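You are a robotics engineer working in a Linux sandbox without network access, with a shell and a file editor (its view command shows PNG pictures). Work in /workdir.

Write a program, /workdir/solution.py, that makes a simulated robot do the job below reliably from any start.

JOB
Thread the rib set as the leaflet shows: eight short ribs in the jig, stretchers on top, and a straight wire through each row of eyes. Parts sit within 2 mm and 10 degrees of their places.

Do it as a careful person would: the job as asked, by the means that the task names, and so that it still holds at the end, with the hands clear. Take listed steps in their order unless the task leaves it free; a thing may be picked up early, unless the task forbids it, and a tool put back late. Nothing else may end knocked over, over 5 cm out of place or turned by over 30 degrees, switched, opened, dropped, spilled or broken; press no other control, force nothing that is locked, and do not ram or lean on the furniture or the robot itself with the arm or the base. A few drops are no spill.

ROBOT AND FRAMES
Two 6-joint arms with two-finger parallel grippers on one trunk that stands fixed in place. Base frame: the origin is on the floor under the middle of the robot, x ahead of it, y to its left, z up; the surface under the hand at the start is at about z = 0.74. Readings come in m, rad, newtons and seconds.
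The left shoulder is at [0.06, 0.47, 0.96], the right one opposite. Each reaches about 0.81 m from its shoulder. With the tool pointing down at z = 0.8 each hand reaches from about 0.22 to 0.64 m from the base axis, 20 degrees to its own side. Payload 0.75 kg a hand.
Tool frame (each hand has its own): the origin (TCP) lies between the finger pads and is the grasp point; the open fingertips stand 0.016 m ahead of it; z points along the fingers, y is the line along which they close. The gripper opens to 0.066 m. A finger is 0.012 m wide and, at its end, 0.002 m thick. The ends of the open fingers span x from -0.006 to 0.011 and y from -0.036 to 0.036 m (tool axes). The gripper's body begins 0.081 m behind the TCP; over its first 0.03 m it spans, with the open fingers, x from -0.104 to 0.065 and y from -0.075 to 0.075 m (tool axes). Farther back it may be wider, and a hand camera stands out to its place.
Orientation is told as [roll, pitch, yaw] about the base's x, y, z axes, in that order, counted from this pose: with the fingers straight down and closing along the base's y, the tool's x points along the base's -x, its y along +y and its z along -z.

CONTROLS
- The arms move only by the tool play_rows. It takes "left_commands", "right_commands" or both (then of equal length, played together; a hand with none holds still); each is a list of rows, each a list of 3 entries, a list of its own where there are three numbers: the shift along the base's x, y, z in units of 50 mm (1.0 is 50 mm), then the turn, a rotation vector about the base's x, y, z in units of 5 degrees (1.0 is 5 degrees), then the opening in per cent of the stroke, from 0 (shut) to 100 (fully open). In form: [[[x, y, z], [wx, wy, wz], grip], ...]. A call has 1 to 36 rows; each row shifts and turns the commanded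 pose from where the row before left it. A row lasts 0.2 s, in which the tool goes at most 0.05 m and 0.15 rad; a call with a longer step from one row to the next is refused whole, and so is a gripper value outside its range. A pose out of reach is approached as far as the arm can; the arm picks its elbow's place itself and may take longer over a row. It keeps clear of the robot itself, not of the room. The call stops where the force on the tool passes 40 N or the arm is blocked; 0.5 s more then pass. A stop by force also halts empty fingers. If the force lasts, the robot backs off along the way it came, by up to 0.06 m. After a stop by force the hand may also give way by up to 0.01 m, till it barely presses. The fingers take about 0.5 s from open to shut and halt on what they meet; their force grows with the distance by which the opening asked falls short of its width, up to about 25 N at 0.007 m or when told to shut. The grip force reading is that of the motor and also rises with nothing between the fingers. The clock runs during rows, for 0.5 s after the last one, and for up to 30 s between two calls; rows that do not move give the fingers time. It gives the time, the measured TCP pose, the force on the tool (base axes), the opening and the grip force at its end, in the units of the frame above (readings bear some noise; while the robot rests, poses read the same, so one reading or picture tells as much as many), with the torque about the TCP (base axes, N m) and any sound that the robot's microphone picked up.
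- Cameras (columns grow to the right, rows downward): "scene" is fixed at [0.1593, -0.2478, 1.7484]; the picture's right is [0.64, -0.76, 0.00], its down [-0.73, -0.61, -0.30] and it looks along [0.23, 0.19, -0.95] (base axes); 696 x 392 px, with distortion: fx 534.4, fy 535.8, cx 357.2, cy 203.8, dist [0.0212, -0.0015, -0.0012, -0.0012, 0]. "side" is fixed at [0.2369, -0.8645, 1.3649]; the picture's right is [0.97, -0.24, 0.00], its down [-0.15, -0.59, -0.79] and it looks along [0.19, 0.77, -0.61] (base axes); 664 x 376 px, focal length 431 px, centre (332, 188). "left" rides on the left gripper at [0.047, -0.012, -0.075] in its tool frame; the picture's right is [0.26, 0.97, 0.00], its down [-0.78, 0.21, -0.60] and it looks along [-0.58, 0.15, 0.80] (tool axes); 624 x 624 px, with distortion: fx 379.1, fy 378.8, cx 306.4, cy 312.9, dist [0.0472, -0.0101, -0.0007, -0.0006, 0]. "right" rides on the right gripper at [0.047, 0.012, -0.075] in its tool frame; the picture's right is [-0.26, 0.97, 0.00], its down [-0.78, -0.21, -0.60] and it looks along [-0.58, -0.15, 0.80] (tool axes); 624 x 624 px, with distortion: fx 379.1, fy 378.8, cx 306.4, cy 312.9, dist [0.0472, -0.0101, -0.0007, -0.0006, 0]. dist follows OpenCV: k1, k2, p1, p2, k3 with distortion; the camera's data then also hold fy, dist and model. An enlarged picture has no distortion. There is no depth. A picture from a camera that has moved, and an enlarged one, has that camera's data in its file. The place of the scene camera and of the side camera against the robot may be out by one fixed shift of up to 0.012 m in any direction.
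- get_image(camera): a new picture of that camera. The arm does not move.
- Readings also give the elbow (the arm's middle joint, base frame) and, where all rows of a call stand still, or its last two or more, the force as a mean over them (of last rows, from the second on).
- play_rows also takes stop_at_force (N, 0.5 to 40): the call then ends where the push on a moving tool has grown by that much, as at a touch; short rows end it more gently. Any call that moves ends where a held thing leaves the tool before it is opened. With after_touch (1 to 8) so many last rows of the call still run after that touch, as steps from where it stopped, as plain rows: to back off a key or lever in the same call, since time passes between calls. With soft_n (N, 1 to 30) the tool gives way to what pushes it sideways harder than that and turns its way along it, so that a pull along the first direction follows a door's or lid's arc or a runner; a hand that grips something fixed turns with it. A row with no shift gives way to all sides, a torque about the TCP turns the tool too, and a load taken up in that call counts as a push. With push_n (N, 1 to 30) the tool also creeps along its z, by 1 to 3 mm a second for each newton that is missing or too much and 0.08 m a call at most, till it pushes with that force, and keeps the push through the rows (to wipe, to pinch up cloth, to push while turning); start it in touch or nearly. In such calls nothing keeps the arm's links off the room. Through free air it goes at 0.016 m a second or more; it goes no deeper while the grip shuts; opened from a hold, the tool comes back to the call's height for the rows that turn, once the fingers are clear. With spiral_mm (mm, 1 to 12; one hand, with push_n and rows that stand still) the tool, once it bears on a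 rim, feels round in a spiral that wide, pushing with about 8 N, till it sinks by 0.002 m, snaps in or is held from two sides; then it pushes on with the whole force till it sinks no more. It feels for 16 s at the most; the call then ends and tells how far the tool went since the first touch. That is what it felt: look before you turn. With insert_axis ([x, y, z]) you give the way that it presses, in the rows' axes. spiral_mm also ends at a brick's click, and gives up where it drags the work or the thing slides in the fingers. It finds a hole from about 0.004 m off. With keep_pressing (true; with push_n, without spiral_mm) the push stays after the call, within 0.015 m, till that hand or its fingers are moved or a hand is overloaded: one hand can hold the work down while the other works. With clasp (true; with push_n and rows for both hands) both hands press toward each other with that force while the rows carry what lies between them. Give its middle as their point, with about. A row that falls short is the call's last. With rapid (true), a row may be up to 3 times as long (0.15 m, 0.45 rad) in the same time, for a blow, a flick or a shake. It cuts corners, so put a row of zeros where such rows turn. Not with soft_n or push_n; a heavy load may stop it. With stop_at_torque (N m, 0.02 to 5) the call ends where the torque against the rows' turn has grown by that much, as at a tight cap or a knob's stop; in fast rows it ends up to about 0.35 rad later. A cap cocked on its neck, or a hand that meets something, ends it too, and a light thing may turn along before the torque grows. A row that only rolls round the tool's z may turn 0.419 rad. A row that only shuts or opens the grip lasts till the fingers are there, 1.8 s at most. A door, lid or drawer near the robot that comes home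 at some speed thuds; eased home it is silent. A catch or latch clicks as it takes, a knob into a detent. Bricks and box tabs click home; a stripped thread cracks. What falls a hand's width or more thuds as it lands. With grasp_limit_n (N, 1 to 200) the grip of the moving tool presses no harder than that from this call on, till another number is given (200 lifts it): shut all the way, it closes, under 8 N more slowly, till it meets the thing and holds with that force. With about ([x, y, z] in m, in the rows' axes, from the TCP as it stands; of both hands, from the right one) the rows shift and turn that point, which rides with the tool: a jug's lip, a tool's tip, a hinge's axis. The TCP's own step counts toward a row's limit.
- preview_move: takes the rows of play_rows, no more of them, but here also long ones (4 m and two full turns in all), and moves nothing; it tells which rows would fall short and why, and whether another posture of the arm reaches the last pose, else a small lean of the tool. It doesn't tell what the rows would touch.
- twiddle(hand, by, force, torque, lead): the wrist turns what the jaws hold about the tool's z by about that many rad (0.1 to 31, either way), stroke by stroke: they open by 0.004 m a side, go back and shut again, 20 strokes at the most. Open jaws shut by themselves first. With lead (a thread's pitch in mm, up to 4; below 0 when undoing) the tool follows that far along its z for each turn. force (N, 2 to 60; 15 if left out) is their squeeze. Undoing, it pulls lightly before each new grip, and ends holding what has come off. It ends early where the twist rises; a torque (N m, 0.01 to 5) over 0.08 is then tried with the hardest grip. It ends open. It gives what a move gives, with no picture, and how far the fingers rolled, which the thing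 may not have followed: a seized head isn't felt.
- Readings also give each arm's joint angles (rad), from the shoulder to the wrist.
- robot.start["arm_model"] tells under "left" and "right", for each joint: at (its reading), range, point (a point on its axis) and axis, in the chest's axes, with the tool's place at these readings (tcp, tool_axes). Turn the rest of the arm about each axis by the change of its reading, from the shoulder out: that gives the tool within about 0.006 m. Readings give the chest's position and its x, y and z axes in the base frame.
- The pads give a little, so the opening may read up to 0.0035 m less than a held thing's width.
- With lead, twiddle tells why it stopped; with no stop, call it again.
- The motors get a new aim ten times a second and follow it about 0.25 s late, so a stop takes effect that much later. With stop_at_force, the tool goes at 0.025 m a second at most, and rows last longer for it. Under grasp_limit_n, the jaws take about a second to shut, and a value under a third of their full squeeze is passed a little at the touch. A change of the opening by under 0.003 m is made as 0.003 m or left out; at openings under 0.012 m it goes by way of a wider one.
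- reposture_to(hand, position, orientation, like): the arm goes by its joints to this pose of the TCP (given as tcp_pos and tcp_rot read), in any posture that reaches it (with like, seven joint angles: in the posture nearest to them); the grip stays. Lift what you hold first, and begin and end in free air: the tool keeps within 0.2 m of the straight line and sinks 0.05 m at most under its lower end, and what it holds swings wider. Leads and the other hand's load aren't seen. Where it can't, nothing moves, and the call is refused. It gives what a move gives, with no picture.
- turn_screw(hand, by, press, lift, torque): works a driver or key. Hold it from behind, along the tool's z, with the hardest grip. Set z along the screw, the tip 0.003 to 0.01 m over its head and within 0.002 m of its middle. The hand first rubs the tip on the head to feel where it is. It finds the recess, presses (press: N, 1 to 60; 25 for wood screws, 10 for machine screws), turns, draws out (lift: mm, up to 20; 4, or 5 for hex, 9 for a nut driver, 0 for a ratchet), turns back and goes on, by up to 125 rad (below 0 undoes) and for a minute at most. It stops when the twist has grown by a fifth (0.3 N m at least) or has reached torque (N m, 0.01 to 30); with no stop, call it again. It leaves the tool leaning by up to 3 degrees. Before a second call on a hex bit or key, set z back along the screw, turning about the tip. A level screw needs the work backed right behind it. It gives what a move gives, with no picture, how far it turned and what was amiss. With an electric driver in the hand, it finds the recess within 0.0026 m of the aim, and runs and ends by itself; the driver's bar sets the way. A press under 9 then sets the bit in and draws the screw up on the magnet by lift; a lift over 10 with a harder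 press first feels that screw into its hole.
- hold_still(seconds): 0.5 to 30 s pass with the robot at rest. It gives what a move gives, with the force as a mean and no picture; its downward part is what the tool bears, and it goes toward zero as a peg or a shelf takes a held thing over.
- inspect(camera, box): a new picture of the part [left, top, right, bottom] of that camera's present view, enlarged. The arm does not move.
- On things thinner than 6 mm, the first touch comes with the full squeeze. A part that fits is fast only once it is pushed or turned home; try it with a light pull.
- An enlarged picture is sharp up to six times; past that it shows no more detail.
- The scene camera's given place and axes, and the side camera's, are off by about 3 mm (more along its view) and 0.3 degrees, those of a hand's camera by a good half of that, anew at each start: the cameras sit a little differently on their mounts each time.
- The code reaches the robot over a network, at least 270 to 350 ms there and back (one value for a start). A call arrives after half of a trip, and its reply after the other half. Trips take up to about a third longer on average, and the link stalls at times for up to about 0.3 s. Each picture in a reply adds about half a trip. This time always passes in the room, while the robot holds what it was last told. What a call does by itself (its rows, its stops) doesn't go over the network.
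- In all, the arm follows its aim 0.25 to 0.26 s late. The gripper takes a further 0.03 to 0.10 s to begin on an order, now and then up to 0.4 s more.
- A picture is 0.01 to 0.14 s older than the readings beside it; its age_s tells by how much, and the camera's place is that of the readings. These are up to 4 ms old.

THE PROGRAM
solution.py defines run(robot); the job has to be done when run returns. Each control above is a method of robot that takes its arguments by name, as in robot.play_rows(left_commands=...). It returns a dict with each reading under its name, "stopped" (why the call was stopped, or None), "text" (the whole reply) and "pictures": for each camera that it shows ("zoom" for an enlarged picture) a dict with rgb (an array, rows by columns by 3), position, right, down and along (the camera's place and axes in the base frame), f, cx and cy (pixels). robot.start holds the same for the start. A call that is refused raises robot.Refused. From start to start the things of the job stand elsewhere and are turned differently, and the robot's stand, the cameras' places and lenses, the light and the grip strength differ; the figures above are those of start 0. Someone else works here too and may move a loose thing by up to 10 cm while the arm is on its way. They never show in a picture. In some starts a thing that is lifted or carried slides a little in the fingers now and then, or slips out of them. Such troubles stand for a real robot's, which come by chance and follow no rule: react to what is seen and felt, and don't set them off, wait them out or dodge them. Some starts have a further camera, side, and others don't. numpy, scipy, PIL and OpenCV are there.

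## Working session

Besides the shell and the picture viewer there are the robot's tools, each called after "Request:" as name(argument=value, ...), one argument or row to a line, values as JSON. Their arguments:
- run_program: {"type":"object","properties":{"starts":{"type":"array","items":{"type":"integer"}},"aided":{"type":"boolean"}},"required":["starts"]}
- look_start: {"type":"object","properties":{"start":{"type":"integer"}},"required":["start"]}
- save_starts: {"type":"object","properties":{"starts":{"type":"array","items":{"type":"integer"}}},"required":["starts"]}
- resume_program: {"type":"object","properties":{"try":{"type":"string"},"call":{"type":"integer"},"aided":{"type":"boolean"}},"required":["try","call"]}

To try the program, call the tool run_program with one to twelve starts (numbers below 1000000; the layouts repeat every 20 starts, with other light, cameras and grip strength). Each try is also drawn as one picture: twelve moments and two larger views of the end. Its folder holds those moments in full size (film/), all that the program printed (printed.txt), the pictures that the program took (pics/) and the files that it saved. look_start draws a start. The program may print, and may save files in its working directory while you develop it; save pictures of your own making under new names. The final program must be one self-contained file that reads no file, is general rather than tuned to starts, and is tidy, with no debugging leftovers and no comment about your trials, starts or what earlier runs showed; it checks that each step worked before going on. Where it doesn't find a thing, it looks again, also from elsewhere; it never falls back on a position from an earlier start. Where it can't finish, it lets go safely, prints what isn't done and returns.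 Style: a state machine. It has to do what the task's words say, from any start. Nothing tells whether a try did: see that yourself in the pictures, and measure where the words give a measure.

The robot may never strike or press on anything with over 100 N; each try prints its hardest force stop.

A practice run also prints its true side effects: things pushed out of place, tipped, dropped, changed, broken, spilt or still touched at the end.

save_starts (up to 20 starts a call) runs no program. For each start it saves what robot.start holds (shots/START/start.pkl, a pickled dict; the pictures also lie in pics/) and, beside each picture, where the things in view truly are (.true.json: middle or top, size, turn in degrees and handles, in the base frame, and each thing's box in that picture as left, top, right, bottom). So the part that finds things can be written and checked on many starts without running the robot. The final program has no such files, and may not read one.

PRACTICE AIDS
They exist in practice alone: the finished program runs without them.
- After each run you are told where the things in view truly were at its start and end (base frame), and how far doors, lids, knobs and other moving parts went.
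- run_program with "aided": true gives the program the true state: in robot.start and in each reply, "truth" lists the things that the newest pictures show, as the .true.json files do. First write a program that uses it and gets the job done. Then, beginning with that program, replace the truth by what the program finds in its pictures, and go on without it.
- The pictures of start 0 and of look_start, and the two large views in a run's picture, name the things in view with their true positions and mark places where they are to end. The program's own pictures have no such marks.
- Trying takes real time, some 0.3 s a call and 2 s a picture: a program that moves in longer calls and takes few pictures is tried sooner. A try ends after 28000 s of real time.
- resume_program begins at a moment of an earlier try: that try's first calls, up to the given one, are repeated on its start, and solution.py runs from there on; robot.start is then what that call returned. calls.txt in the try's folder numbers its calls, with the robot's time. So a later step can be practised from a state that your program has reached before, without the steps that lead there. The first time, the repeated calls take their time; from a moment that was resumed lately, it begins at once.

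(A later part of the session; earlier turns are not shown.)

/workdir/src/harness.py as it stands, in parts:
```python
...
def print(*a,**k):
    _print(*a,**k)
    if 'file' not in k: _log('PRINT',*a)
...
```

View /workdir/tmp/ends0.png

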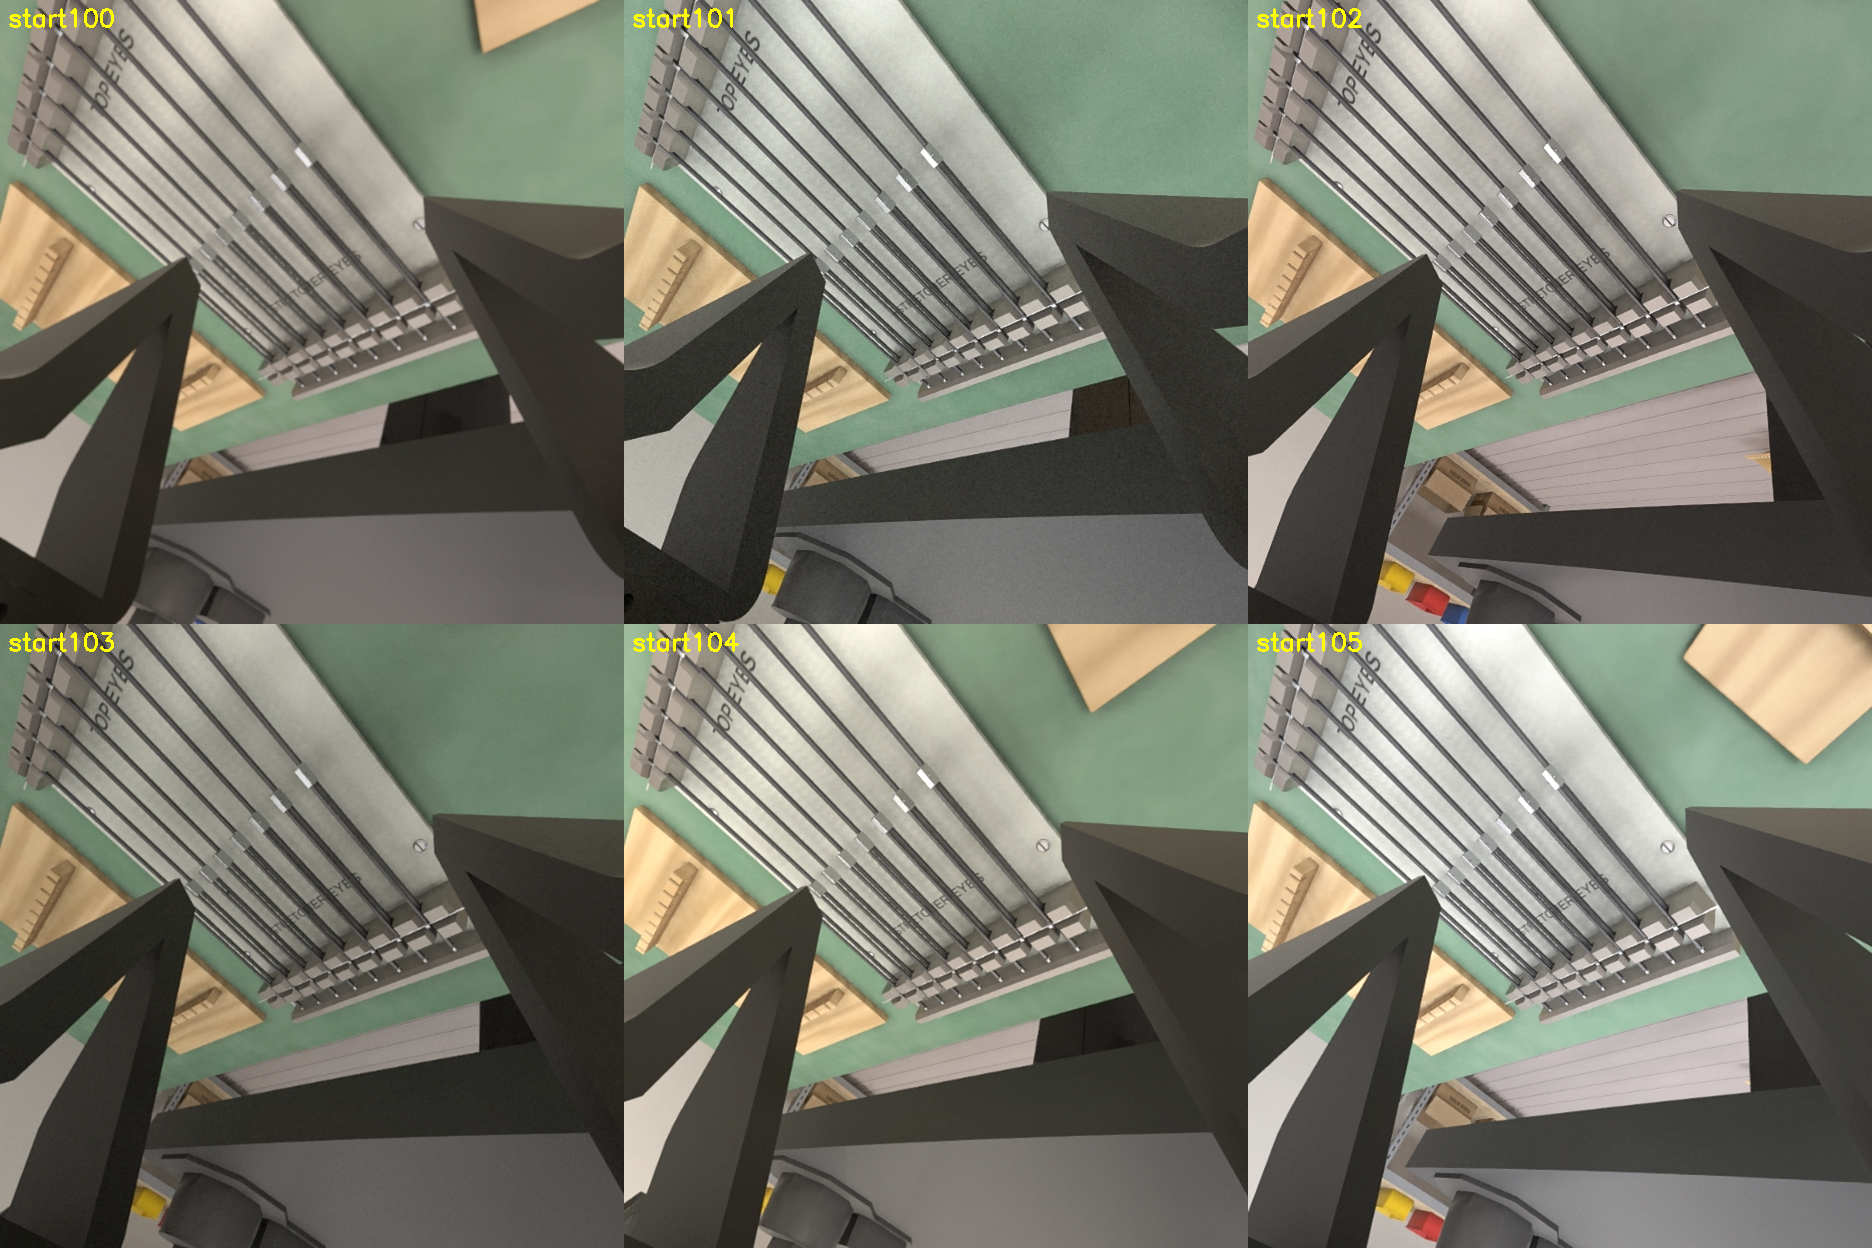

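View /workdir/tmp/ends1.png

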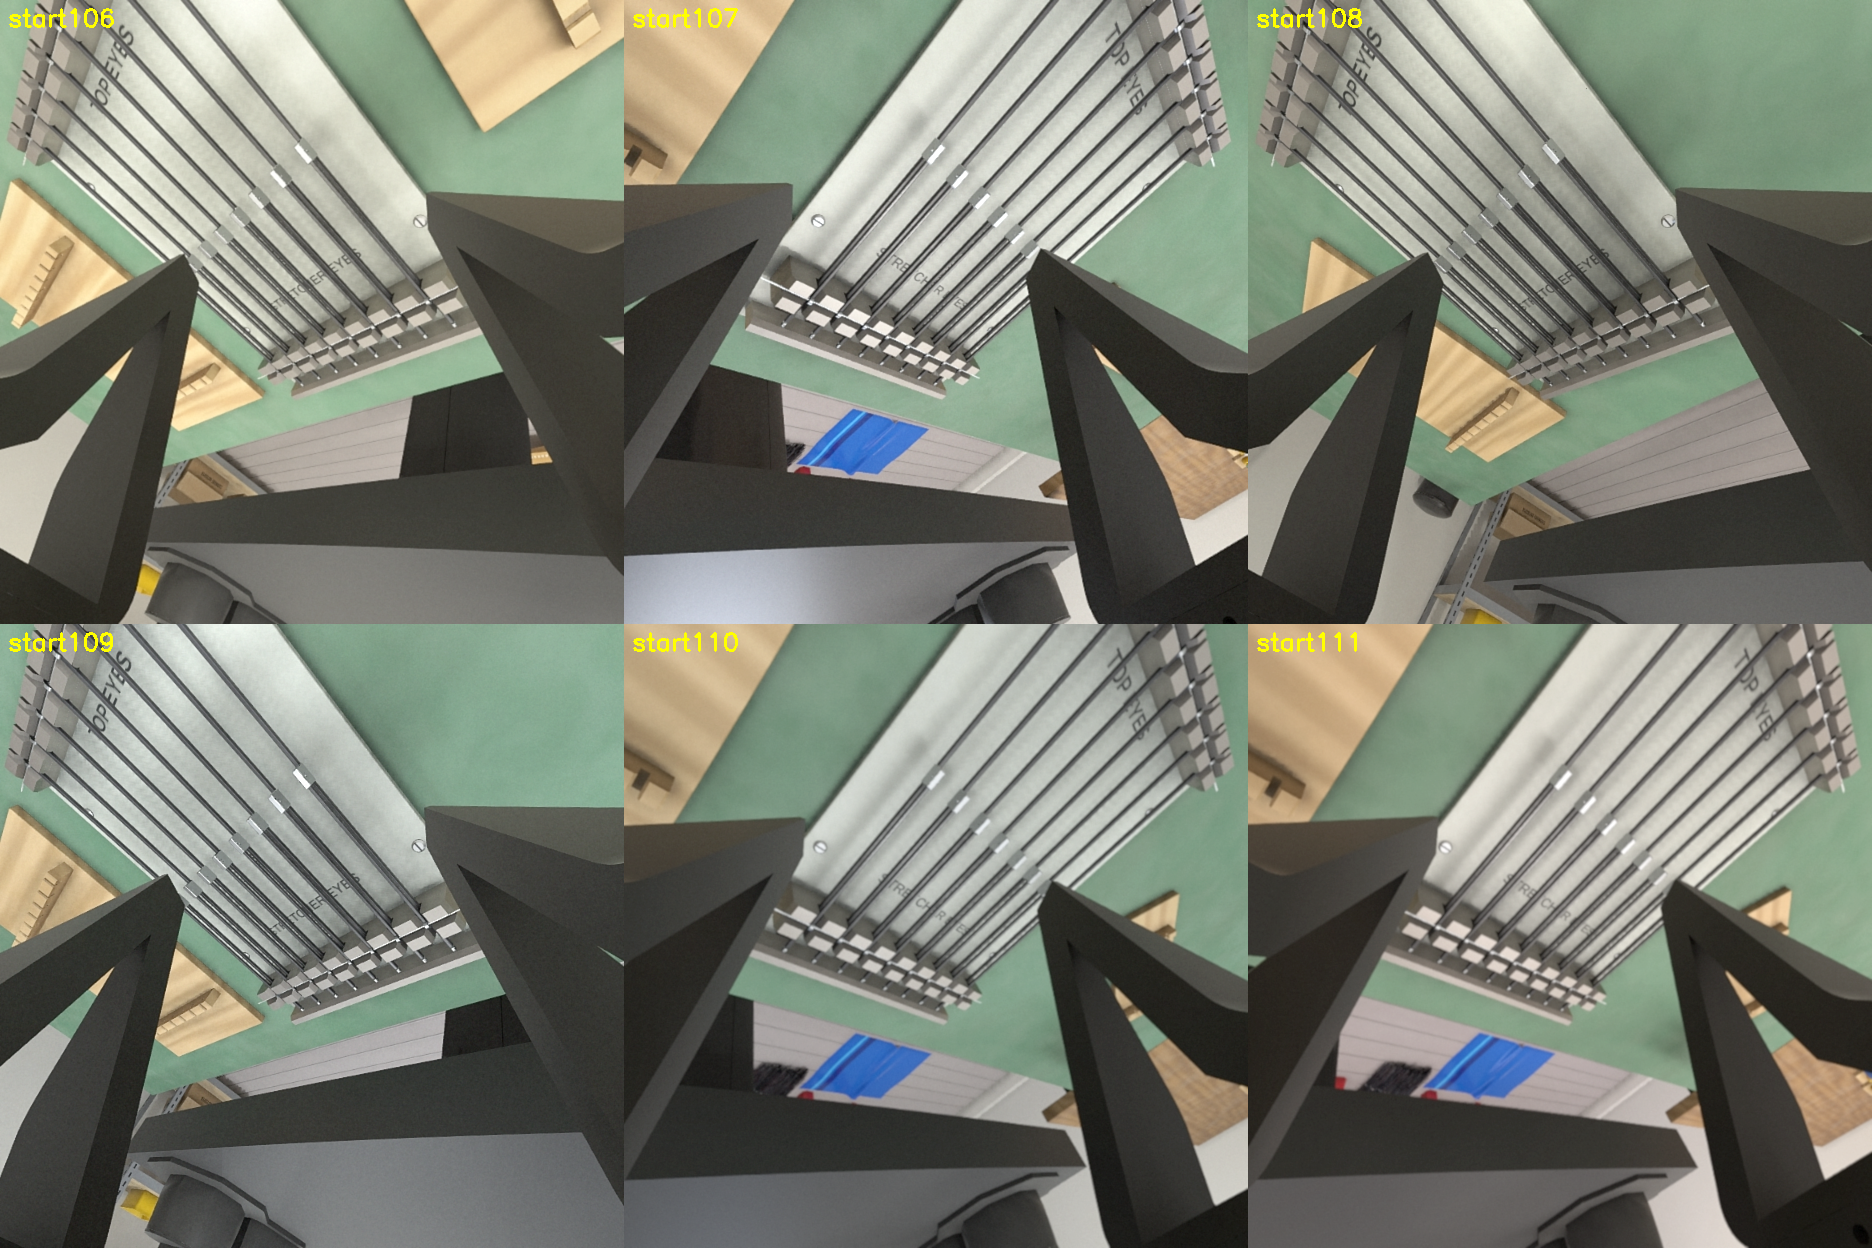

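```bash
cd /workdir && python3 - <<'E'
import glob,cv2,numpy as np
ps=sorted(glob.glob('runs/017_start107/pics/*.png'),key=lambda s:int(s.split('/')[-1].split('_')[0]))[-6:-2]
print(ps)
ims=[np.clip(255*(cv2.imread(p)/255.)**.75,0,255).astype(np.uint8) for p in ps]
cv2.imwrite('tmp/m.png',cv2.resize(np.vstack([np.hstack(ims[:2]),np.hstack(ims[2:])]),None,fx=1.3,fy=1.3,interpolation=cv2.INTER_CUBIC))
E
```

```text
['runs/017_start107/pics/358_left.png', 'runs/017_start107/pics/360_left.png', 'runs/017_start107/pics/363_right.png', 'runs/017_start107/pics/365_right.png']
```

View /workdir/tmp/m.png

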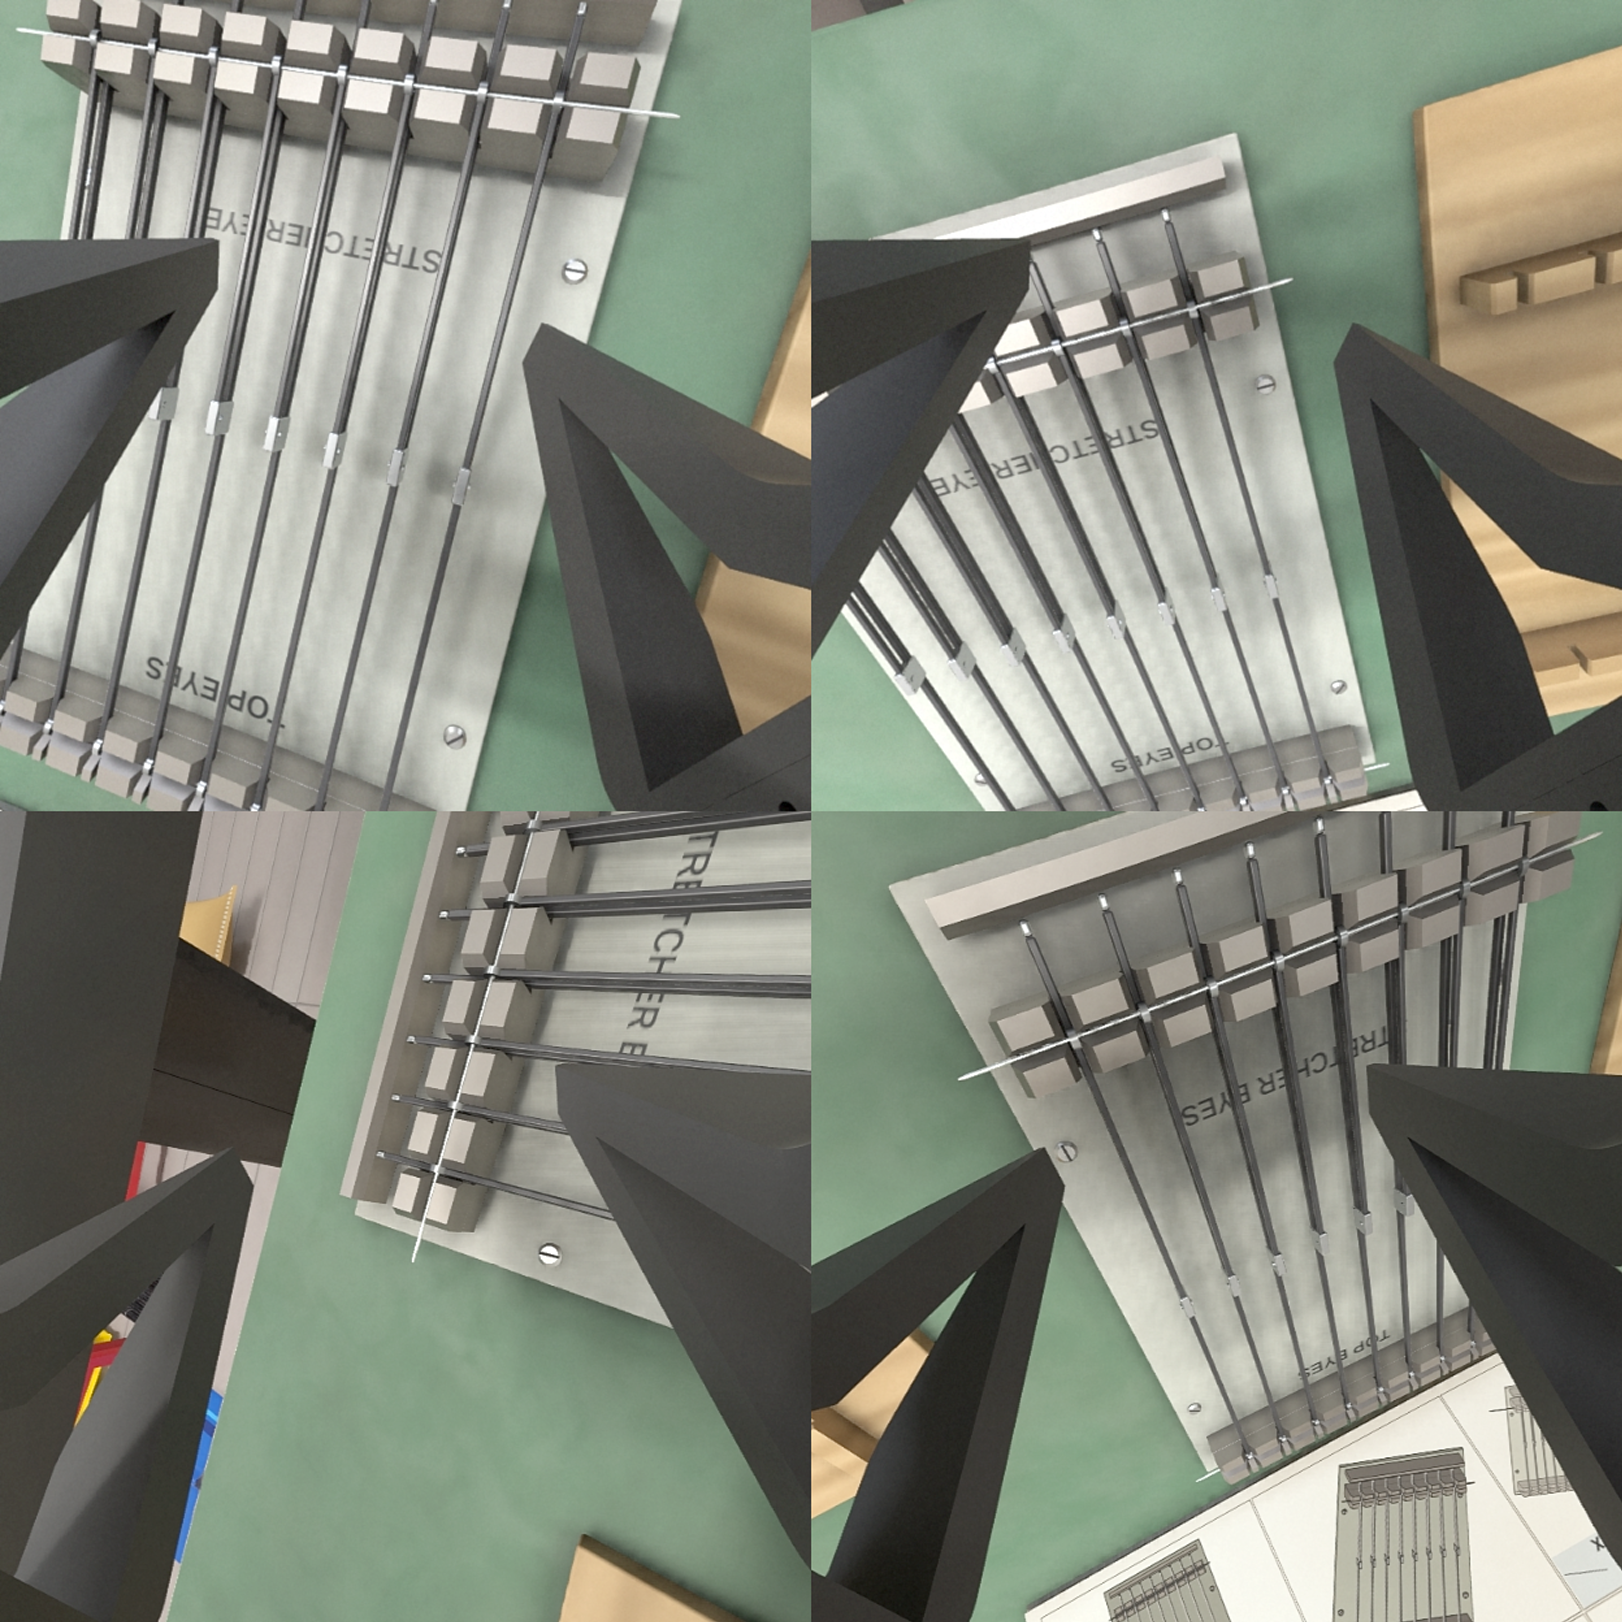

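Request:
run_program(
  starts=[1012,20433,77154,300675,451236,590817,733358,999979,864202,128746,6540,250088],
)

```text
start 1012: the program ran to its end; ended at 1661 s after 551 calls; force stops 0; side effects: none; picture: runs/018_start1012/film.png
truly, at the start (base frame, m): threading jig middle [0.41, -0.115, 0.756], turned -90.0 degrees; short black rib middle [0.411, 0.232, 0.764], turned -88.0 degrees; short black rib middle [0.411, 0.208, 0.764], turned -88.0 degrees; short black rib middle [0.419, 0.184, 0.764], turned 92.0 degrees; short black rib middle [0.413, 0.16, 0.764], turned -88.0 degrees; short black rib middle [0.413, 0.136, 0.764], turned -88.0 degrees; short black rib middle [0.421, 0.112, 0.764], turned 92.0 degrees; short black rib middle [0.415, 0.088, 0.764], turned -88.0 degrees; short black rib middle [0.416, 0.064, 0.764], turned -88.0 degrees; straight wire middle [0.455, -0.405, 0.759], turned -126.0 degrees; straight wire middle [0.426, -0.384, 0.759], turned -126.0 degrees; long rib holder middle [0.417, 0.148, 0.754], turned -88.0 degrees; wire holder middle [0.441, -0.394, 0.75], turned -126.0 degrees; red cloth middle [0.743, 0.295, 0.761], its own corners [[0.692, 0.401, 0.755], [0.747, 0.332, 0.741], [0.676, 0.147, 0.741], [0.78, 0.347, 0.741]], 27% lying open
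truly, at the end (base frame, m): threading jig middle [0.41, -0.115, 0.756], turned -90.0 degrees; short black rib middle [0.407, -0.147, 0.765], turned -90.0 degrees; short black rib middle [0.407, -0.104, 0.765], turned -90.0 degrees; short black rib middle [0.407, -0.082, 0.765], turned -90.0 degrees; short black rib middle [0.407, -0.038, 0.765], turned -90.0 degrees; short black rib middle [0.407, -0.06, 0.765], turned -90.0 degrees; short black rib middle [0.407, -0.17, 0.765], turned -90.0 degrees; short black rib middle [0.407, -0.192, 0.765], turned -90.0 degrees; short black rib middle [0.406, -0.126, 0.765], turned -90.0 degrees; straight wire middle [0.51, -0.233, 0.778], turned 91.0 degrees; straight wire middle [0.548, -0.222, 0.785], turned 89.0 degrees; wire holder middle [0.529, -0.221, 0.775], turned 91.0 degrees; long rib holder middle [0.416, 0.147, 0.754], turned -88.0 degrees
Setback: the right arm has stopped: the wire has slipped out.
Setback: the wire holder is not to be found.
Setback: the wire holder is not to be found.
Setback: the wire holder is not to be found.
Setback: the jig is not to be found.
Setback: the wire holder is not to be found.
Setback: the wire holder is not to be found.
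Setback: the jig is not to be found.
Setback: the jig is not to be found.
Not done: the wire through the top eyes.
Not done: the wire through the stretcher eyes.

start 20433: the program ran to its end; ended at 888 s after 326 calls; force stops 0; side effects: none; picture: runs/018_start20433/film.png
truly, at the start (base frame, m): threading jig middle [0.41, -0.015, 0.756], turned -90.0 degrees; short black rib middle [0.407, 0.325, 0.764], turned -86.0 degrees; short black rib middle [0.409, 0.301, 0.764], turned -86.0 degrees; short black rib middle [0.417, 0.277, 0.764], turned 94.0 degrees; short black rib middle [0.412, 0.253, 0.764], turned -86.0 degrees; short black rib middle [0.414, 0.229, 0.764], turned -86.0 degrees; short black rib middle [0.422, 0.206, 0.764], turned 94.0 degrees; short black rib middle [0.417, 0.181, 0.764], turned -86.0 degrees; short black rib middle [0.418, 0.157, 0.764], turned -86.0 degrees; straight wire middle [0.427, -0.289, 0.759], turned -80.0 degrees; straight wire middle [0.391, -0.295, 0.759], turned -80.0 degrees; long rib holder middle [0.416, 0.241, 0.754], turned -86.0 degrees; wire holder middle [0.409, -0.292, 0.75], turned -80.0 degrees; rib set leaflet middle [0.731, -0.082, 0.873], turned -96.0 degrees
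truly, at the end (base frame, m): threading jig middle [0.41, -0.015, 0.756], turned -90.0 degrees; short black rib middle [0.407, 0.062, 0.765], turned -90.0 degrees; short black rib middle [0.407, 0.04, 0.765], turned -90.0 degrees; short black rib middle [0.407, -0.092, 0.765], turned -90.0 degrees; short black rib middle [0.407, 0.018, 0.765], turned -90.0 degrees; short black rib middle [0.407, -0.026, 0.765], turned -90.0 degrees; short black rib middle [0.407, -0.004, 0.765], turned -90.0 degrees; short black rib middle [0.407, -0.07, 0.765], turned -90.0 degrees; short black rib middle [0.407, -0.048, 0.765], turned -90.0 degrees; straight wire middle [0.545, -0.015, 0.762], turned -90.0 degrees; straight wire middle [0.295, -0.016, 0.767], turned -90.0 degrees; wire holder middle [0.41, -0.292, 0.75], turned -80.0 degrees; long rib holder middle [0.416, 0.242, 0.754], turned -86.0 degrees; red rosette middle [0.435, -0.825, 0.76], turned -90.0 degrees

start 77154: the program ran to its end; ended at 1212 s after 438 calls; force stops 0; side effects: none; picture: runs/018_start77154/film.png
truly, at the start (base frame, m): threading jig middle [0.41, -0.115, 0.756], turned -90.0 degrees; short black rib middle [0.407, 0.229, 0.764], turned -90.0 degrees; short black rib middle [0.407, 0.205, 0.764], turned -90.0 degrees; short black rib middle [0.413, 0.181, 0.764], turned 90.0 degrees; short black rib middle [0.407, 0.157, 0.764], turned -90.0 degrees; short black rib middle [0.407, 0.133, 0.764], turned -90.0 degrees; short black rib middle [0.413, 0.109, 0.764], turned 90.0 degrees; short black rib middle [0.407, 0.085, 0.764], turned -90.0 degrees; short black rib middle [0.407, 0.061, 0.764], turned -90.0 degrees; straight wire middle [0.471, -0.403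, 0.759], turned -80.0 degrees; straight wire middle [0.435, -0.409, 0.759], turned -80.0 degrees; long rib holder middle [0.41, 0.145, 0.754], turned -90.0 degrees
truly, at the end (base frame, m): threading jig middle [0.41, -0.115, 0.756], turned -90.0 degrees; short black rib middle [0.406, -0.126, 0.765], turned -90.0 degrees; short black rib middle [0.406, -0.17, 0.765], turned -90.0 degrees; short black rib middle [0.407, -0.082, 0.765], turned -90.0 degrees; short black rib middle [0.406, -0.038, 0.765], turned -90.0 degrees; short black rib middle [0.406, -0.104, 0.765], turned -90.0 degrees; short black rib middle [0.406, -0.148, 0.765], turned -90.0 degrees; short black rib middle [0.407, -0.06, 0.765], turned -90.0 degrees; short black rib middle [0.406, -0.192, 0.765], turned -90.0 degrees; straight wire middle [0.545, -0.115, 0.762], turned -90.0 degrees; straight wire middle [0.435, -0.409, 0.759], turned -80.0 degrees; wire holder middle [0.453, -0.406, 0.75], turned -80.0 degrees; long rib holder middle [0.41, 0.145, 0.754], turned -90.0 degrees
Setback: the left arm has no way to its goal.
Setback: the left arm has no way to its goal.
Setback: the left arm has no way to its goal.
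Setback: the left arm has no way to its goal.
Setback: the left arm has no way to its goal.
Setback: the left arm has no way to its goal.
Setback: the left arm has no way to its goal.
Setback: the wire will not stay in the middle.
Setback: the left arm has no way to its goal.
Not done: the wire through the top eyes.
Not done: the wire through the stretcher eyes.

start 300675: the program ran to its end; ended at 923 s after 356 calls; force stops 0; side effects: none; picture: runs/018_start300675/film.png
truly, at the start (base frame, m): threading jig middle [0.46, -0.015, 0.756], turned -90.0 degrees; short black rib middle [0.456, 0.329, 0.764], turned -90.0 degrees; short black rib middle [0.456, 0.305, 0.764], turned -90.0 degrees; short black rib middle [0.463, 0.281, 0.764], turned 90.0 degrees; short black rib middle [0.456, 0.257, 0.764], turned -90.0 degrees; short black rib middle [0.457, 0.233, 0.764], turned -90.0 degrees; short black rib middle [0.463, 0.209, 0.764], turned 90.0 degrees; short black rib middle [0.457, 0.185, 0.764], turned -90.0 degrees; short black rib middle [0.457, 0.161, 0.764], turned -90.0 degrees; straight wire middle [0.486, -0.29, 0.759], turned -92.0 degrees; straight wire middle [0.45, -0.288, 0.759], turned -92.0 degrees; long rib holder middle [0.46, 0.245, 0.754], turned -90.0 degrees; wire holder middle [0.468, -0.289, 0.75], turned -92.0 degrees; red cloth middle [0.793, 0.395, 0.761], its own corners [[0.742, 0.501, 0.755], [0.797, 0.432, 0.741], [0.726, 0.247, 0.741], [0.83, 0.447, 0.741]], 27% lying open
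truly, at the end (base frame, m): threading jig middle [0.46, -0.015, 0.756], turned -90.0 degrees; short black rib middle [0.457, -0.048, 0.765], turned -90.0 degrees; short black rib middle [0.456, -0.07, 0.765], turned -90.0 degrees; short black rib middle [0.456, 0.062, 0.765], turned -90.0 degrees; short black rib middle [0.456, 0.04, 0.765], turned -90.0 degrees; short black rib middle [0.457, 0.018, 0.765], turned -90.0 degrees; short black rib middle [0.456, -0.092, 0.765], turned -90.0 degrees; short black rib middle [0.456, -0.004, 0.765], turned -90.0 degrees; short black rib middle [0.457, -0.025, 0.765], turned -90.0 degrees; straight wire middle [0.595, -0.015, 0.762], turned -90.0 degrees; straight wire middle [0.345, -0.014, 0.767], turned -90.0 degrees; wire holder middle [0.472, -0.289, 0.75], turned -92.0 degrees; long rib holder middle [0.46, 0.245, 0.754], turned -90.0 degrees

start 451236: the program ran to its end; ended at 872 s after 325 calls; force stops 0; side effects: none; picture: runs/018_start451236/film.png
truly, at the start (base frame, m): threading jig middle [0.41, -0.015, 0.756], turned -90.0 degrees; short black rib middle [0.407, 0.329, 0.764], turned -90.0 degrees; short black rib middle [0.407, 0.305, 0.764], turned -90.0 degrees; short black rib middle [0.413, 0.281, 0.764], turned 90.0 degrees; short black rib middle [0.407, 0.257, 0.764], turned -90.0 degrees; short black rib middle [0.407, 0.233, 0.764], turned -90.0 degrees; short black rib middle [0.413, 0.209, 0.764], turned 90.0 degrees; short black rib middle [0.407, 0.185, 0.764], turned -90.0 degrees; short black rib middle [0.407, 0.161, 0.764], turned -90.0 degrees; straight wire middle [0.446, -0.349, 0.759], turned -111.0 degrees; straight wire middle [0.412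, -0.336, 0.759], turned -111.0 degrees; long rib holder middle [0.41, 0.245, 0.754], turned -90.0 degrees; wire holder middle [0.429, -0.343, 0.75], turned -111.0 degrees; rib set leaflet middle [0.737, 0.01, 0.873], turned -85.0 degrees
truly, at the end (base frame, m): threading jig middle [0.41, -0.015, 0.756], turned -90.0 degrees; short black rib middle [0.406, -0.004, 0.765], turned -90.0 degrees; short black rib middle [0.407, 0.062, 0.765], turned -90.0 degrees; short black rib middle [0.407, -0.092, 0.765], turned -90.0 degrees; short black rib middle [0.406, -0.026, 0.765], turned -90.0 degrees; short black rib middle [0.407, 0.018, 0.765], turned -90.0 degrees; short black rib middle [0.406, 0.04, 0.765], turned -90.0 degrees; short black rib middle [0.407, -0.048, 0.765], turned -90.0 degrees; short black rib middle [0.407, -0.07, 0.765], turned -90.0 degrees; straight wire middle [0.295, -0.014, 0.767], turned 90.0 degrees; straight wire middle [0.545, -0.015, 0.762], turned 90.0 degrees; wire holder middle [0.429, -0.343, 0.75], turned -111.0 degrees; long rib holder middle [0.41, 0.247, 0.754], turned -90.0 degrees; red rosette middle [0.435, -0.825, 0.76], turned -90.0 degrees

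start 590817: the program ran to its end; ended at 959 s after 377 calls; force stops 0; side effects: none; picture: runs/018_start590817/film.png
truly, at the start (base frame, m): threading jig middle [0.41, -0.115, 0.756], turned -90.0 degrees; short black rib middle [0.407, 0.229, 0.764], turned -90.0 degrees; short black rib middle [0.407, 0.205, 0.764], turned -90.0 degrees; short black rib middle [0.413, 0.181, 0.764], turned 90.0 degrees; short black rib middle [0.407, 0.157, 0.764], turned -90.0 degrees; short black rib middle [0.407, 0.133, 0.764], turned -90.0 degrees; short black rib middle [0.413, 0.109, 0.764], turned 90.0 degrees; short black rib middle [0.407, 0.085, 0.764], turned -90.0 degrees; short black rib middle [0.407, 0.061, 0.764], turned -90.0 degrees; straight wire middle [0.427, -0.398, 0.759], turned -90.0 degrees; straight wire middle [0.391, -0.398, 0.759], turned -90.0 degrees; long rib holder middle [0.41, 0.145, 0.754], turned -90.0 degrees; wire holder middle [0.409, -0.398, 0.75], turned -90.0 degrees
truly, at the end (base frame, m): threading jig middle [0.41, -0.115, 0.756], turned -90.0 degrees; short black rib middle [0.407, -0.148, 0.765], turned -90.0 degrees; short black rib middle [0.407, -0.17, 0.765], turned -90.0 degrees; short black rib middle [0.407, -0.082, 0.765], turned -90.0 degrees; short black rib middle [0.406, -0.104, 0.765], turned -90.0 degrees; short black rib middle [0.407, -0.038, 0.765], turned -90.0 degrees; short black rib middle [0.407, -0.192, 0.765], turned -90.0 degrees; short black rib middle [0.407, -0.06, 0.765], turned -90.0 degrees; short black rib middle [0.407, -0.126, 0.765], turned -90.0 degrees; straight wire middle [0.545, -0.115, 0.762], turned -90.0 degrees; straight wire middle [0.295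, -0.115, 0.767], turned -90.0 degrees; wire holder middle [0.407, -0.398, 0.75], turned -90.0 degrees; long rib holder middle [0.41, 0.146, 0.754], turned -90.0 degrees

start 733358: the program ran to its end; ended at 879 s after 343 calls; force stops 0; side effects: none; picture: runs/018_start733358/film.png
truly, at the start (base frame, m): threading jig middle [0.41, 0.035, 0.756], turned -90.0 degrees; short black rib middle [0.409, 0.378, 0.764], turned -89.0 degrees; short black rib middle [0.409, 0.354, 0.764], turned -89.0 degrees; short black rib middle [0.417, 0.33, 0.764], turned 91.0 degrees; short black rib middle [0.41, 0.306, 0.764], turned -89.0 degrees; short black rib middle [0.411, 0.282, 0.764], turned -89.0 degrees; short black rib middle [0.418, 0.258, 0.764], turned 91.0 degrees; short black rib middle [0.412, 0.234, 0.764], turned -89.0 degrees; short black rib middle [0.413, 0.21, 0.764], turned -89.0 degrees; straight wire middle [0.437, -0.251, 0.759], turned -88.0 degrees; straight wire middle [0.401, -0.252, 0.759], turned -88.0 degrees; long rib holder middle [0.414, 0.294, 0.754], turned -89.0 degrees; wire holder middle [0.419, -0.252, 0.75], turned -88.0 degrees; rib set leaflet middle [0.714, 0.053, 0.873], turned -93.0 degrees
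truly, at the end (base frame, m): threading jig middle [0.41, 0.035, 0.756], turned -90.0 degrees; short black rib middle [0.407, 0.002, 0.765], turned -90.0 degrees; short black rib middle [0.407, 0.09, 0.765], turned -90.0 degrees; short black rib middle [0.407, 0.046, 0.765], turned -90.0 degrees; short black rib middle [0.407, 0.068, 0.765], turned -90.0 degrees; short black rib middle [0.407, 0.024, 0.765], turned -90.0 degrees; short black rib middle [0.407, 0.113, 0.765], turned -90.0 degrees; short black rib middle [0.407, -0.02, 0.765], turned -90.0 degrees; short black rib middle [0.407, -0.042, 0.765], turned -90.0 degrees; straight wire middle [0.545, 0.036, 0.762], turned -90.0 degrees; straight wire middle [0.295, 0.036, 0.767], turned -90.0 degrees; long rib holder middle [0.414, 0.299, 0.754], turned -89.0 degrees; wire holder middle [0.422, -0.252, 0.75], turned -88.0 degrees; buffer spring middle [0.5, -0.775, 0.762], turned -90.0 degrees

start 999979: the program ran to its end; ended at 885 s after 331 calls; force stops 0; side effects: none; picture: runs/018_start999979/film.png
truly, at the start (base frame, m): threading jig middle [0.46, 0.035, 0.756], turned -90.0 degrees; short black rib middle [0.457, 0.379, 0.764], turned -90.0 degrees; short black rib middle [0.457, 0.355, 0.764], turned -90.0 degrees; short black rib middle [0.463, 0.331, 0.764], turned 90.0 degrees; short black rib middle [0.457, 0.307, 0.764], turned -90.0 degrees; short black rib middle [0.457, 0.283, 0.764], turned -90.0 degrees; short black rib middle [0.463, 0.259, 0.764], turned 90.0 degrees; short black rib middle [0.457, 0.235, 0.764], turned -90.0 degrees; short black rib middle [0.457, 0.211, 0.764], turned -90.0 degrees; straight wire middle [0.494, -0.265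, 0.759], turned -86.0 degrees; straight wire middle [0.459, -0.268, 0.759], turned -86.0 degrees; long rib holder middle [0.46, 0.295, 0.754], turned -90.0 degrees; wire holder middle [0.476, -0.267, 0.75], turned -86.0 degrees
truly, at the end (base frame, m): threading jig middle [0.46, 0.035, 0.756], turned -90.0 degrees; short black rib middle [0.457, 0.112, 0.765], turned -90.0 degrees; short black rib middle [0.457, 0.068, 0.765], turned -90.0 degrees; short black rib middle [0.457, 0.046, 0.765], turned -90.0 degrees; short black rib middle [0.457, 0.09, 0.765], turned -90.0 degrees; short black rib middle [0.457, 0.024, 0.765], turned -90.0 degrees; short black rib middle [0.457, -0.042, 0.765], turned -90.0 degrees; short black rib middle [0.457, 0.002, 0.765], turned -90.0 degrees; short black rib middle [0.457, -0.02, 0.765], turned -90.0 degrees; straight wire middle [0.595, 0.035, 0.762], turned -90.0 degrees; straight wire middle [0.345, 0.035, 0.767], turned -90.0 degrees; long rib holder middle [0.46, 0.293, 0.754], turned -90.0 degrees; wire holder middle [0.475, -0.267, 0.75], turned -86.0 degrees; red rosette middle [0.485, -0.775, 0.76], turned -90.0 degrees; buffer spring middle [0.55, -0.775, 0.762], turned -90.0 degrees

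start 864202: the program ran to its end; ended at 892 s after 336 calls; force stops 0; side effects: none; picture: runs/018_start864202/film.png
truly, at the start (base frame, m): threading jig middle [0.51, 0.035, 0.756], turned -90.0 degrees; short black rib middle [0.507, 0.379, 0.764], turned -90.0 degrees; short black rib middle [0.507, 0.355, 0.764], turned -90.0 degrees; short black rib middle [0.513, 0.331, 0.764], turned 90.0 degrees; short black rib middle [0.507, 0.307, 0.764], turned -90.0 degrees; short black rib middle [0.507, 0.283, 0.764], turned -90.0 degrees; short black rib middle [0.513, 0.259, 0.764], turned 90.0 degrees; short black rib middle [0.507, 0.235, 0.764], turned -90.0 degrees; short black rib middle [0.507, 0.211, 0.764], turned -90.0 degrees; straight wire middle [0.566, -0.255, 0.759], turned -72.0 degrees; straight wire middle [0.532, -0.267, 0.759], turned -72.0 degrees; long rib holder middle [0.51, 0.295, 0.754], turned -90.0 degrees
truly, at the end (base frame, m): threading jig middle [0.51, 0.035, 0.756], turned -90.0 degrees; short black rib middle [0.506, 0.09, 0.765], turned -90.0 degrees; short black rib middle [0.507, 0.068, 0.765], turned -90.0 degrees; short black rib middle [0.507, 0.112, 0.765], turned -90.0 degrees; short black rib middle [0.507, 0.046, 0.765], turned -90.0 degrees; short black rib middle [0.507, -0.02, 0.765], turned -90.0 degrees; short black rib middle [0.507, -0.042, 0.765], turned -90.0 degrees; short black rib middle [0.507, 0.002, 0.765], turned -90.0 degrees; short black rib middle [0.506, 0.024, 0.765], turned -90.0 degrees; straight wire middle [0.645, 0.035, 0.762], turned -90.0 degrees; straight wire middle [0.395, 0.035, 0.767], turned -90.0 degrees; long rib holder middle [0.51, 0.294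, 0.754], turned -90.0 degrees; wire holder middle [0.548, -0.262, 0.75], turned -72.0 degrees; red rosette middle [0.535, -0.775, 0.76], turned -90.0 degrees

start 128746: the program ran to its end; ended at 967 s after 376 calls; force stops 0; side effects: none; picture: runs/018_start128746/film.png
truly, at the start (base frame, m): threading jig middle [0.46, -0.115, 0.756], turned -90.0 degrees; short black rib middle [0.457, 0.229, 0.764], turned -90.0 degrees; short black rib middle [0.457, 0.205, 0.764], turned -90.0 degrees; short black rib middle [0.463, 0.181, 0.764], turned 90.0 degrees; short black rib middle [0.457, 0.157, 0.764], turned -90.0 degrees; short black rib middle [0.457, 0.133, 0.764], turned -90.0 degrees; short black rib middle [0.463, 0.109, 0.764], turned 90.0 degrees; short black rib middle [0.457, 0.085, 0.764], turned -90.0 degrees; short black rib middle [0.457, 0.061, 0.764], turned -90.0 degrees; straight wire middle [0.457, -0.378, 0.759], turned -92.0 degrees; straight wire middle [0.421, -0.376, 0.759], turned -92.0 degrees; long rib holder middle [0.46, 0.145, 0.754], turned -90.0 degrees; wire holder middle [0.439, -0.377, 0.75], turned -92.0 degrees
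truly, at the end (base frame, m): threading jig middle [0.46, -0.115, 0.756], turned -90.0 degrees; short black rib middle [0.457, -0.082, 0.765], turned -90.0 degrees; short black rib middle [0.456, -0.104, 0.765], turned -90.0 degrees; short black rib middle [0.457, -0.126, 0.765], turned -90.0 degrees; short black rib middle [0.457, -0.148, 0.765], turned -90.0 degrees; short black rib middle [0.456, -0.038, 0.765], turned -90.0 degrees; short black rib middle [0.457, -0.17, 0.765], turned -90.0 degrees; short black rib middle [0.457, -0.06, 0.765], turned -90.0 degrees; short black rib middle [0.457, -0.192, 0.765], turned -90.0 degrees; straight wire middle [0.345, -0.115, 0.767], turned 90.0 degrees; straight wire middle [0.595, -0.115, 0.762], turned 90.0 degrees; wire holder middle [0.434, -0.377, 0.75], turned -92.0 degrees; long rib holder middle [0.46, 0.144, 0.754], turned -90.0 degrees

start 6540: the program ran to its end; ended at 965 s after 365 calls; force stops 0; side effects: none; picture: runs/018_start6540/film.png
truly, at the start (base frame, m): threading jig middle [0.41, -0.115, 0.756], turned -90.0 degrees; short black rib middle [0.407, 0.229, 0.764], turned -90.0 degrees; short black rib middle [0.407, 0.205, 0.764], turned -90.0 degrees; short black rib middle [0.413, 0.181, 0.764], turned 90.0 degrees; short black rib middle [0.407, 0.157, 0.764], turned -90.0 degrees; short black rib middle [0.407, 0.133, 0.764], turned -90.0 degrees; short black rib middle [0.413, 0.109, 0.764], turned 90.0 degrees; short black rib middle [0.407, 0.085, 0.764], turned -90.0 degrees; short black rib middle [0.407, 0.061, 0.764], turned -90.0 degrees; straight wire middle [0.401, -0.405, 0.759], turned -110.0 degrees; straight wire middle [0.367, -0.392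, 0.759], turned -110.0 degrees; long rib holder middle [0.41, 0.145, 0.754], turned -90.0 degrees; wire holder middle [0.384, -0.399, 0.75], turned -110.0 degrees
truly, at the end (base frame, m): threading jig middle [0.41, -0.115, 0.756], turned -90.0 degrees; short black rib middle [0.407, -0.148, 0.765], turned -90.0 degrees; short black rib middle [0.406, -0.104, 0.765], turned -90.0 degrees; short black rib middle [0.406, -0.082, 0.765], turned -90.0 degrees; short black rib middle [0.407, -0.038, 0.765], turned -90.0 degrees; short black rib middle [0.406, -0.06, 0.765], turned -90.0 degrees; short black rib middle [0.407, -0.17, 0.765], turned -90.0 degrees; short black rib middle [0.407, -0.192, 0.765], turned -90.0 degrees; short black rib middle [0.407, -0.126, 0.765], turned -90.0 degrees; straight wire middle [0.295, -0.114, 0.767], turned 90.0 degrees; straight wire middle [0.545, -0.114, 0.762], turned 90.0 degrees; wire holder middle [0.383, -0.398, 0.75], turned -110.0 degrees; long rib holder middle [0.41, 0.147, 0.754], turned -90.0 degrees

start 250088: the program ran to its end; ended at 883 s after 350 calls; force stops 0; side effects: none; picture: runs/018_start250088/film.png
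truly, at the start (base frame, m): threading jig middle [0.479, 0.038, 0.756], turned -102.0 degrees; short black rib middle [0.457, 0.379, 0.764], turned -90.0 degrees; short black rib middle [0.457, 0.355, 0.764], turned -90.0 degrees; short black rib middle [0.463, 0.331, 0.764], turned 90.0 degrees; short black rib middle [0.457, 0.307, 0.764], turned -90.0 degrees; short black rib middle [0.457, 0.283, 0.764], turned -90.0 degrees; short black rib middle [0.463, 0.259, 0.764], turned 90.0 degrees; short black rib middle [0.457, 0.235, 0.764], turned -90.0 degrees; short black rib middle [0.457, 0.211, 0.764], turned -90.0 degrees; straight wire middle [0.519, -0.264, 0.759], turned -68.0 degrees; straight wire middle [0.486, -0.277, 0.759], turned -68.0 degrees; long rib holder middle [0.46, 0.295, 0.754], turned -90.0 degrees
truly, at the end (base frame, m): threading jig middle [0.479, 0.038, 0.756], turned -102.0 degrees; short black rib middle [0.486, 0.092, 0.765], turned -102.0 degrees; short black rib middle [0.482, 0.071, 0.765], turned -101.0 degrees; short black rib middle [0.478, 0.05, 0.765], turned -101.0 degrees; short black rib middle [0.474, 0.028, 0.765], turned -102.0 degrees; short black rib middle [0.469, 0.007, 0.765], turned -102.0 degrees; short black rib middle [0.491, 0.114, 0.765], turned -101.0 degrees; short black rib middle [0.465, -0.015, 0.765], turned -102.0 degrees; short black rib middle [0.46, -0.037, 0.765], turned -102.0 degrees; straight wire middle [0.611, 0.011, 0.762], turned -102.0 degrees; straight wire middle [0.367, 0.062, 0.767], turned -102.0 degrees; long rib holder middle [0.46, 0.294, 0.754], turned -90.0 degrees; wire holder middle [0.503, -0.27, 0.75], turned -68.0 degrees; red rosette middle [0.485, -0.775, 0.76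], turned -90.0 degrees; buffer spring middle [0.55, -0.775, 0.762], turned -90.0 degrees
```

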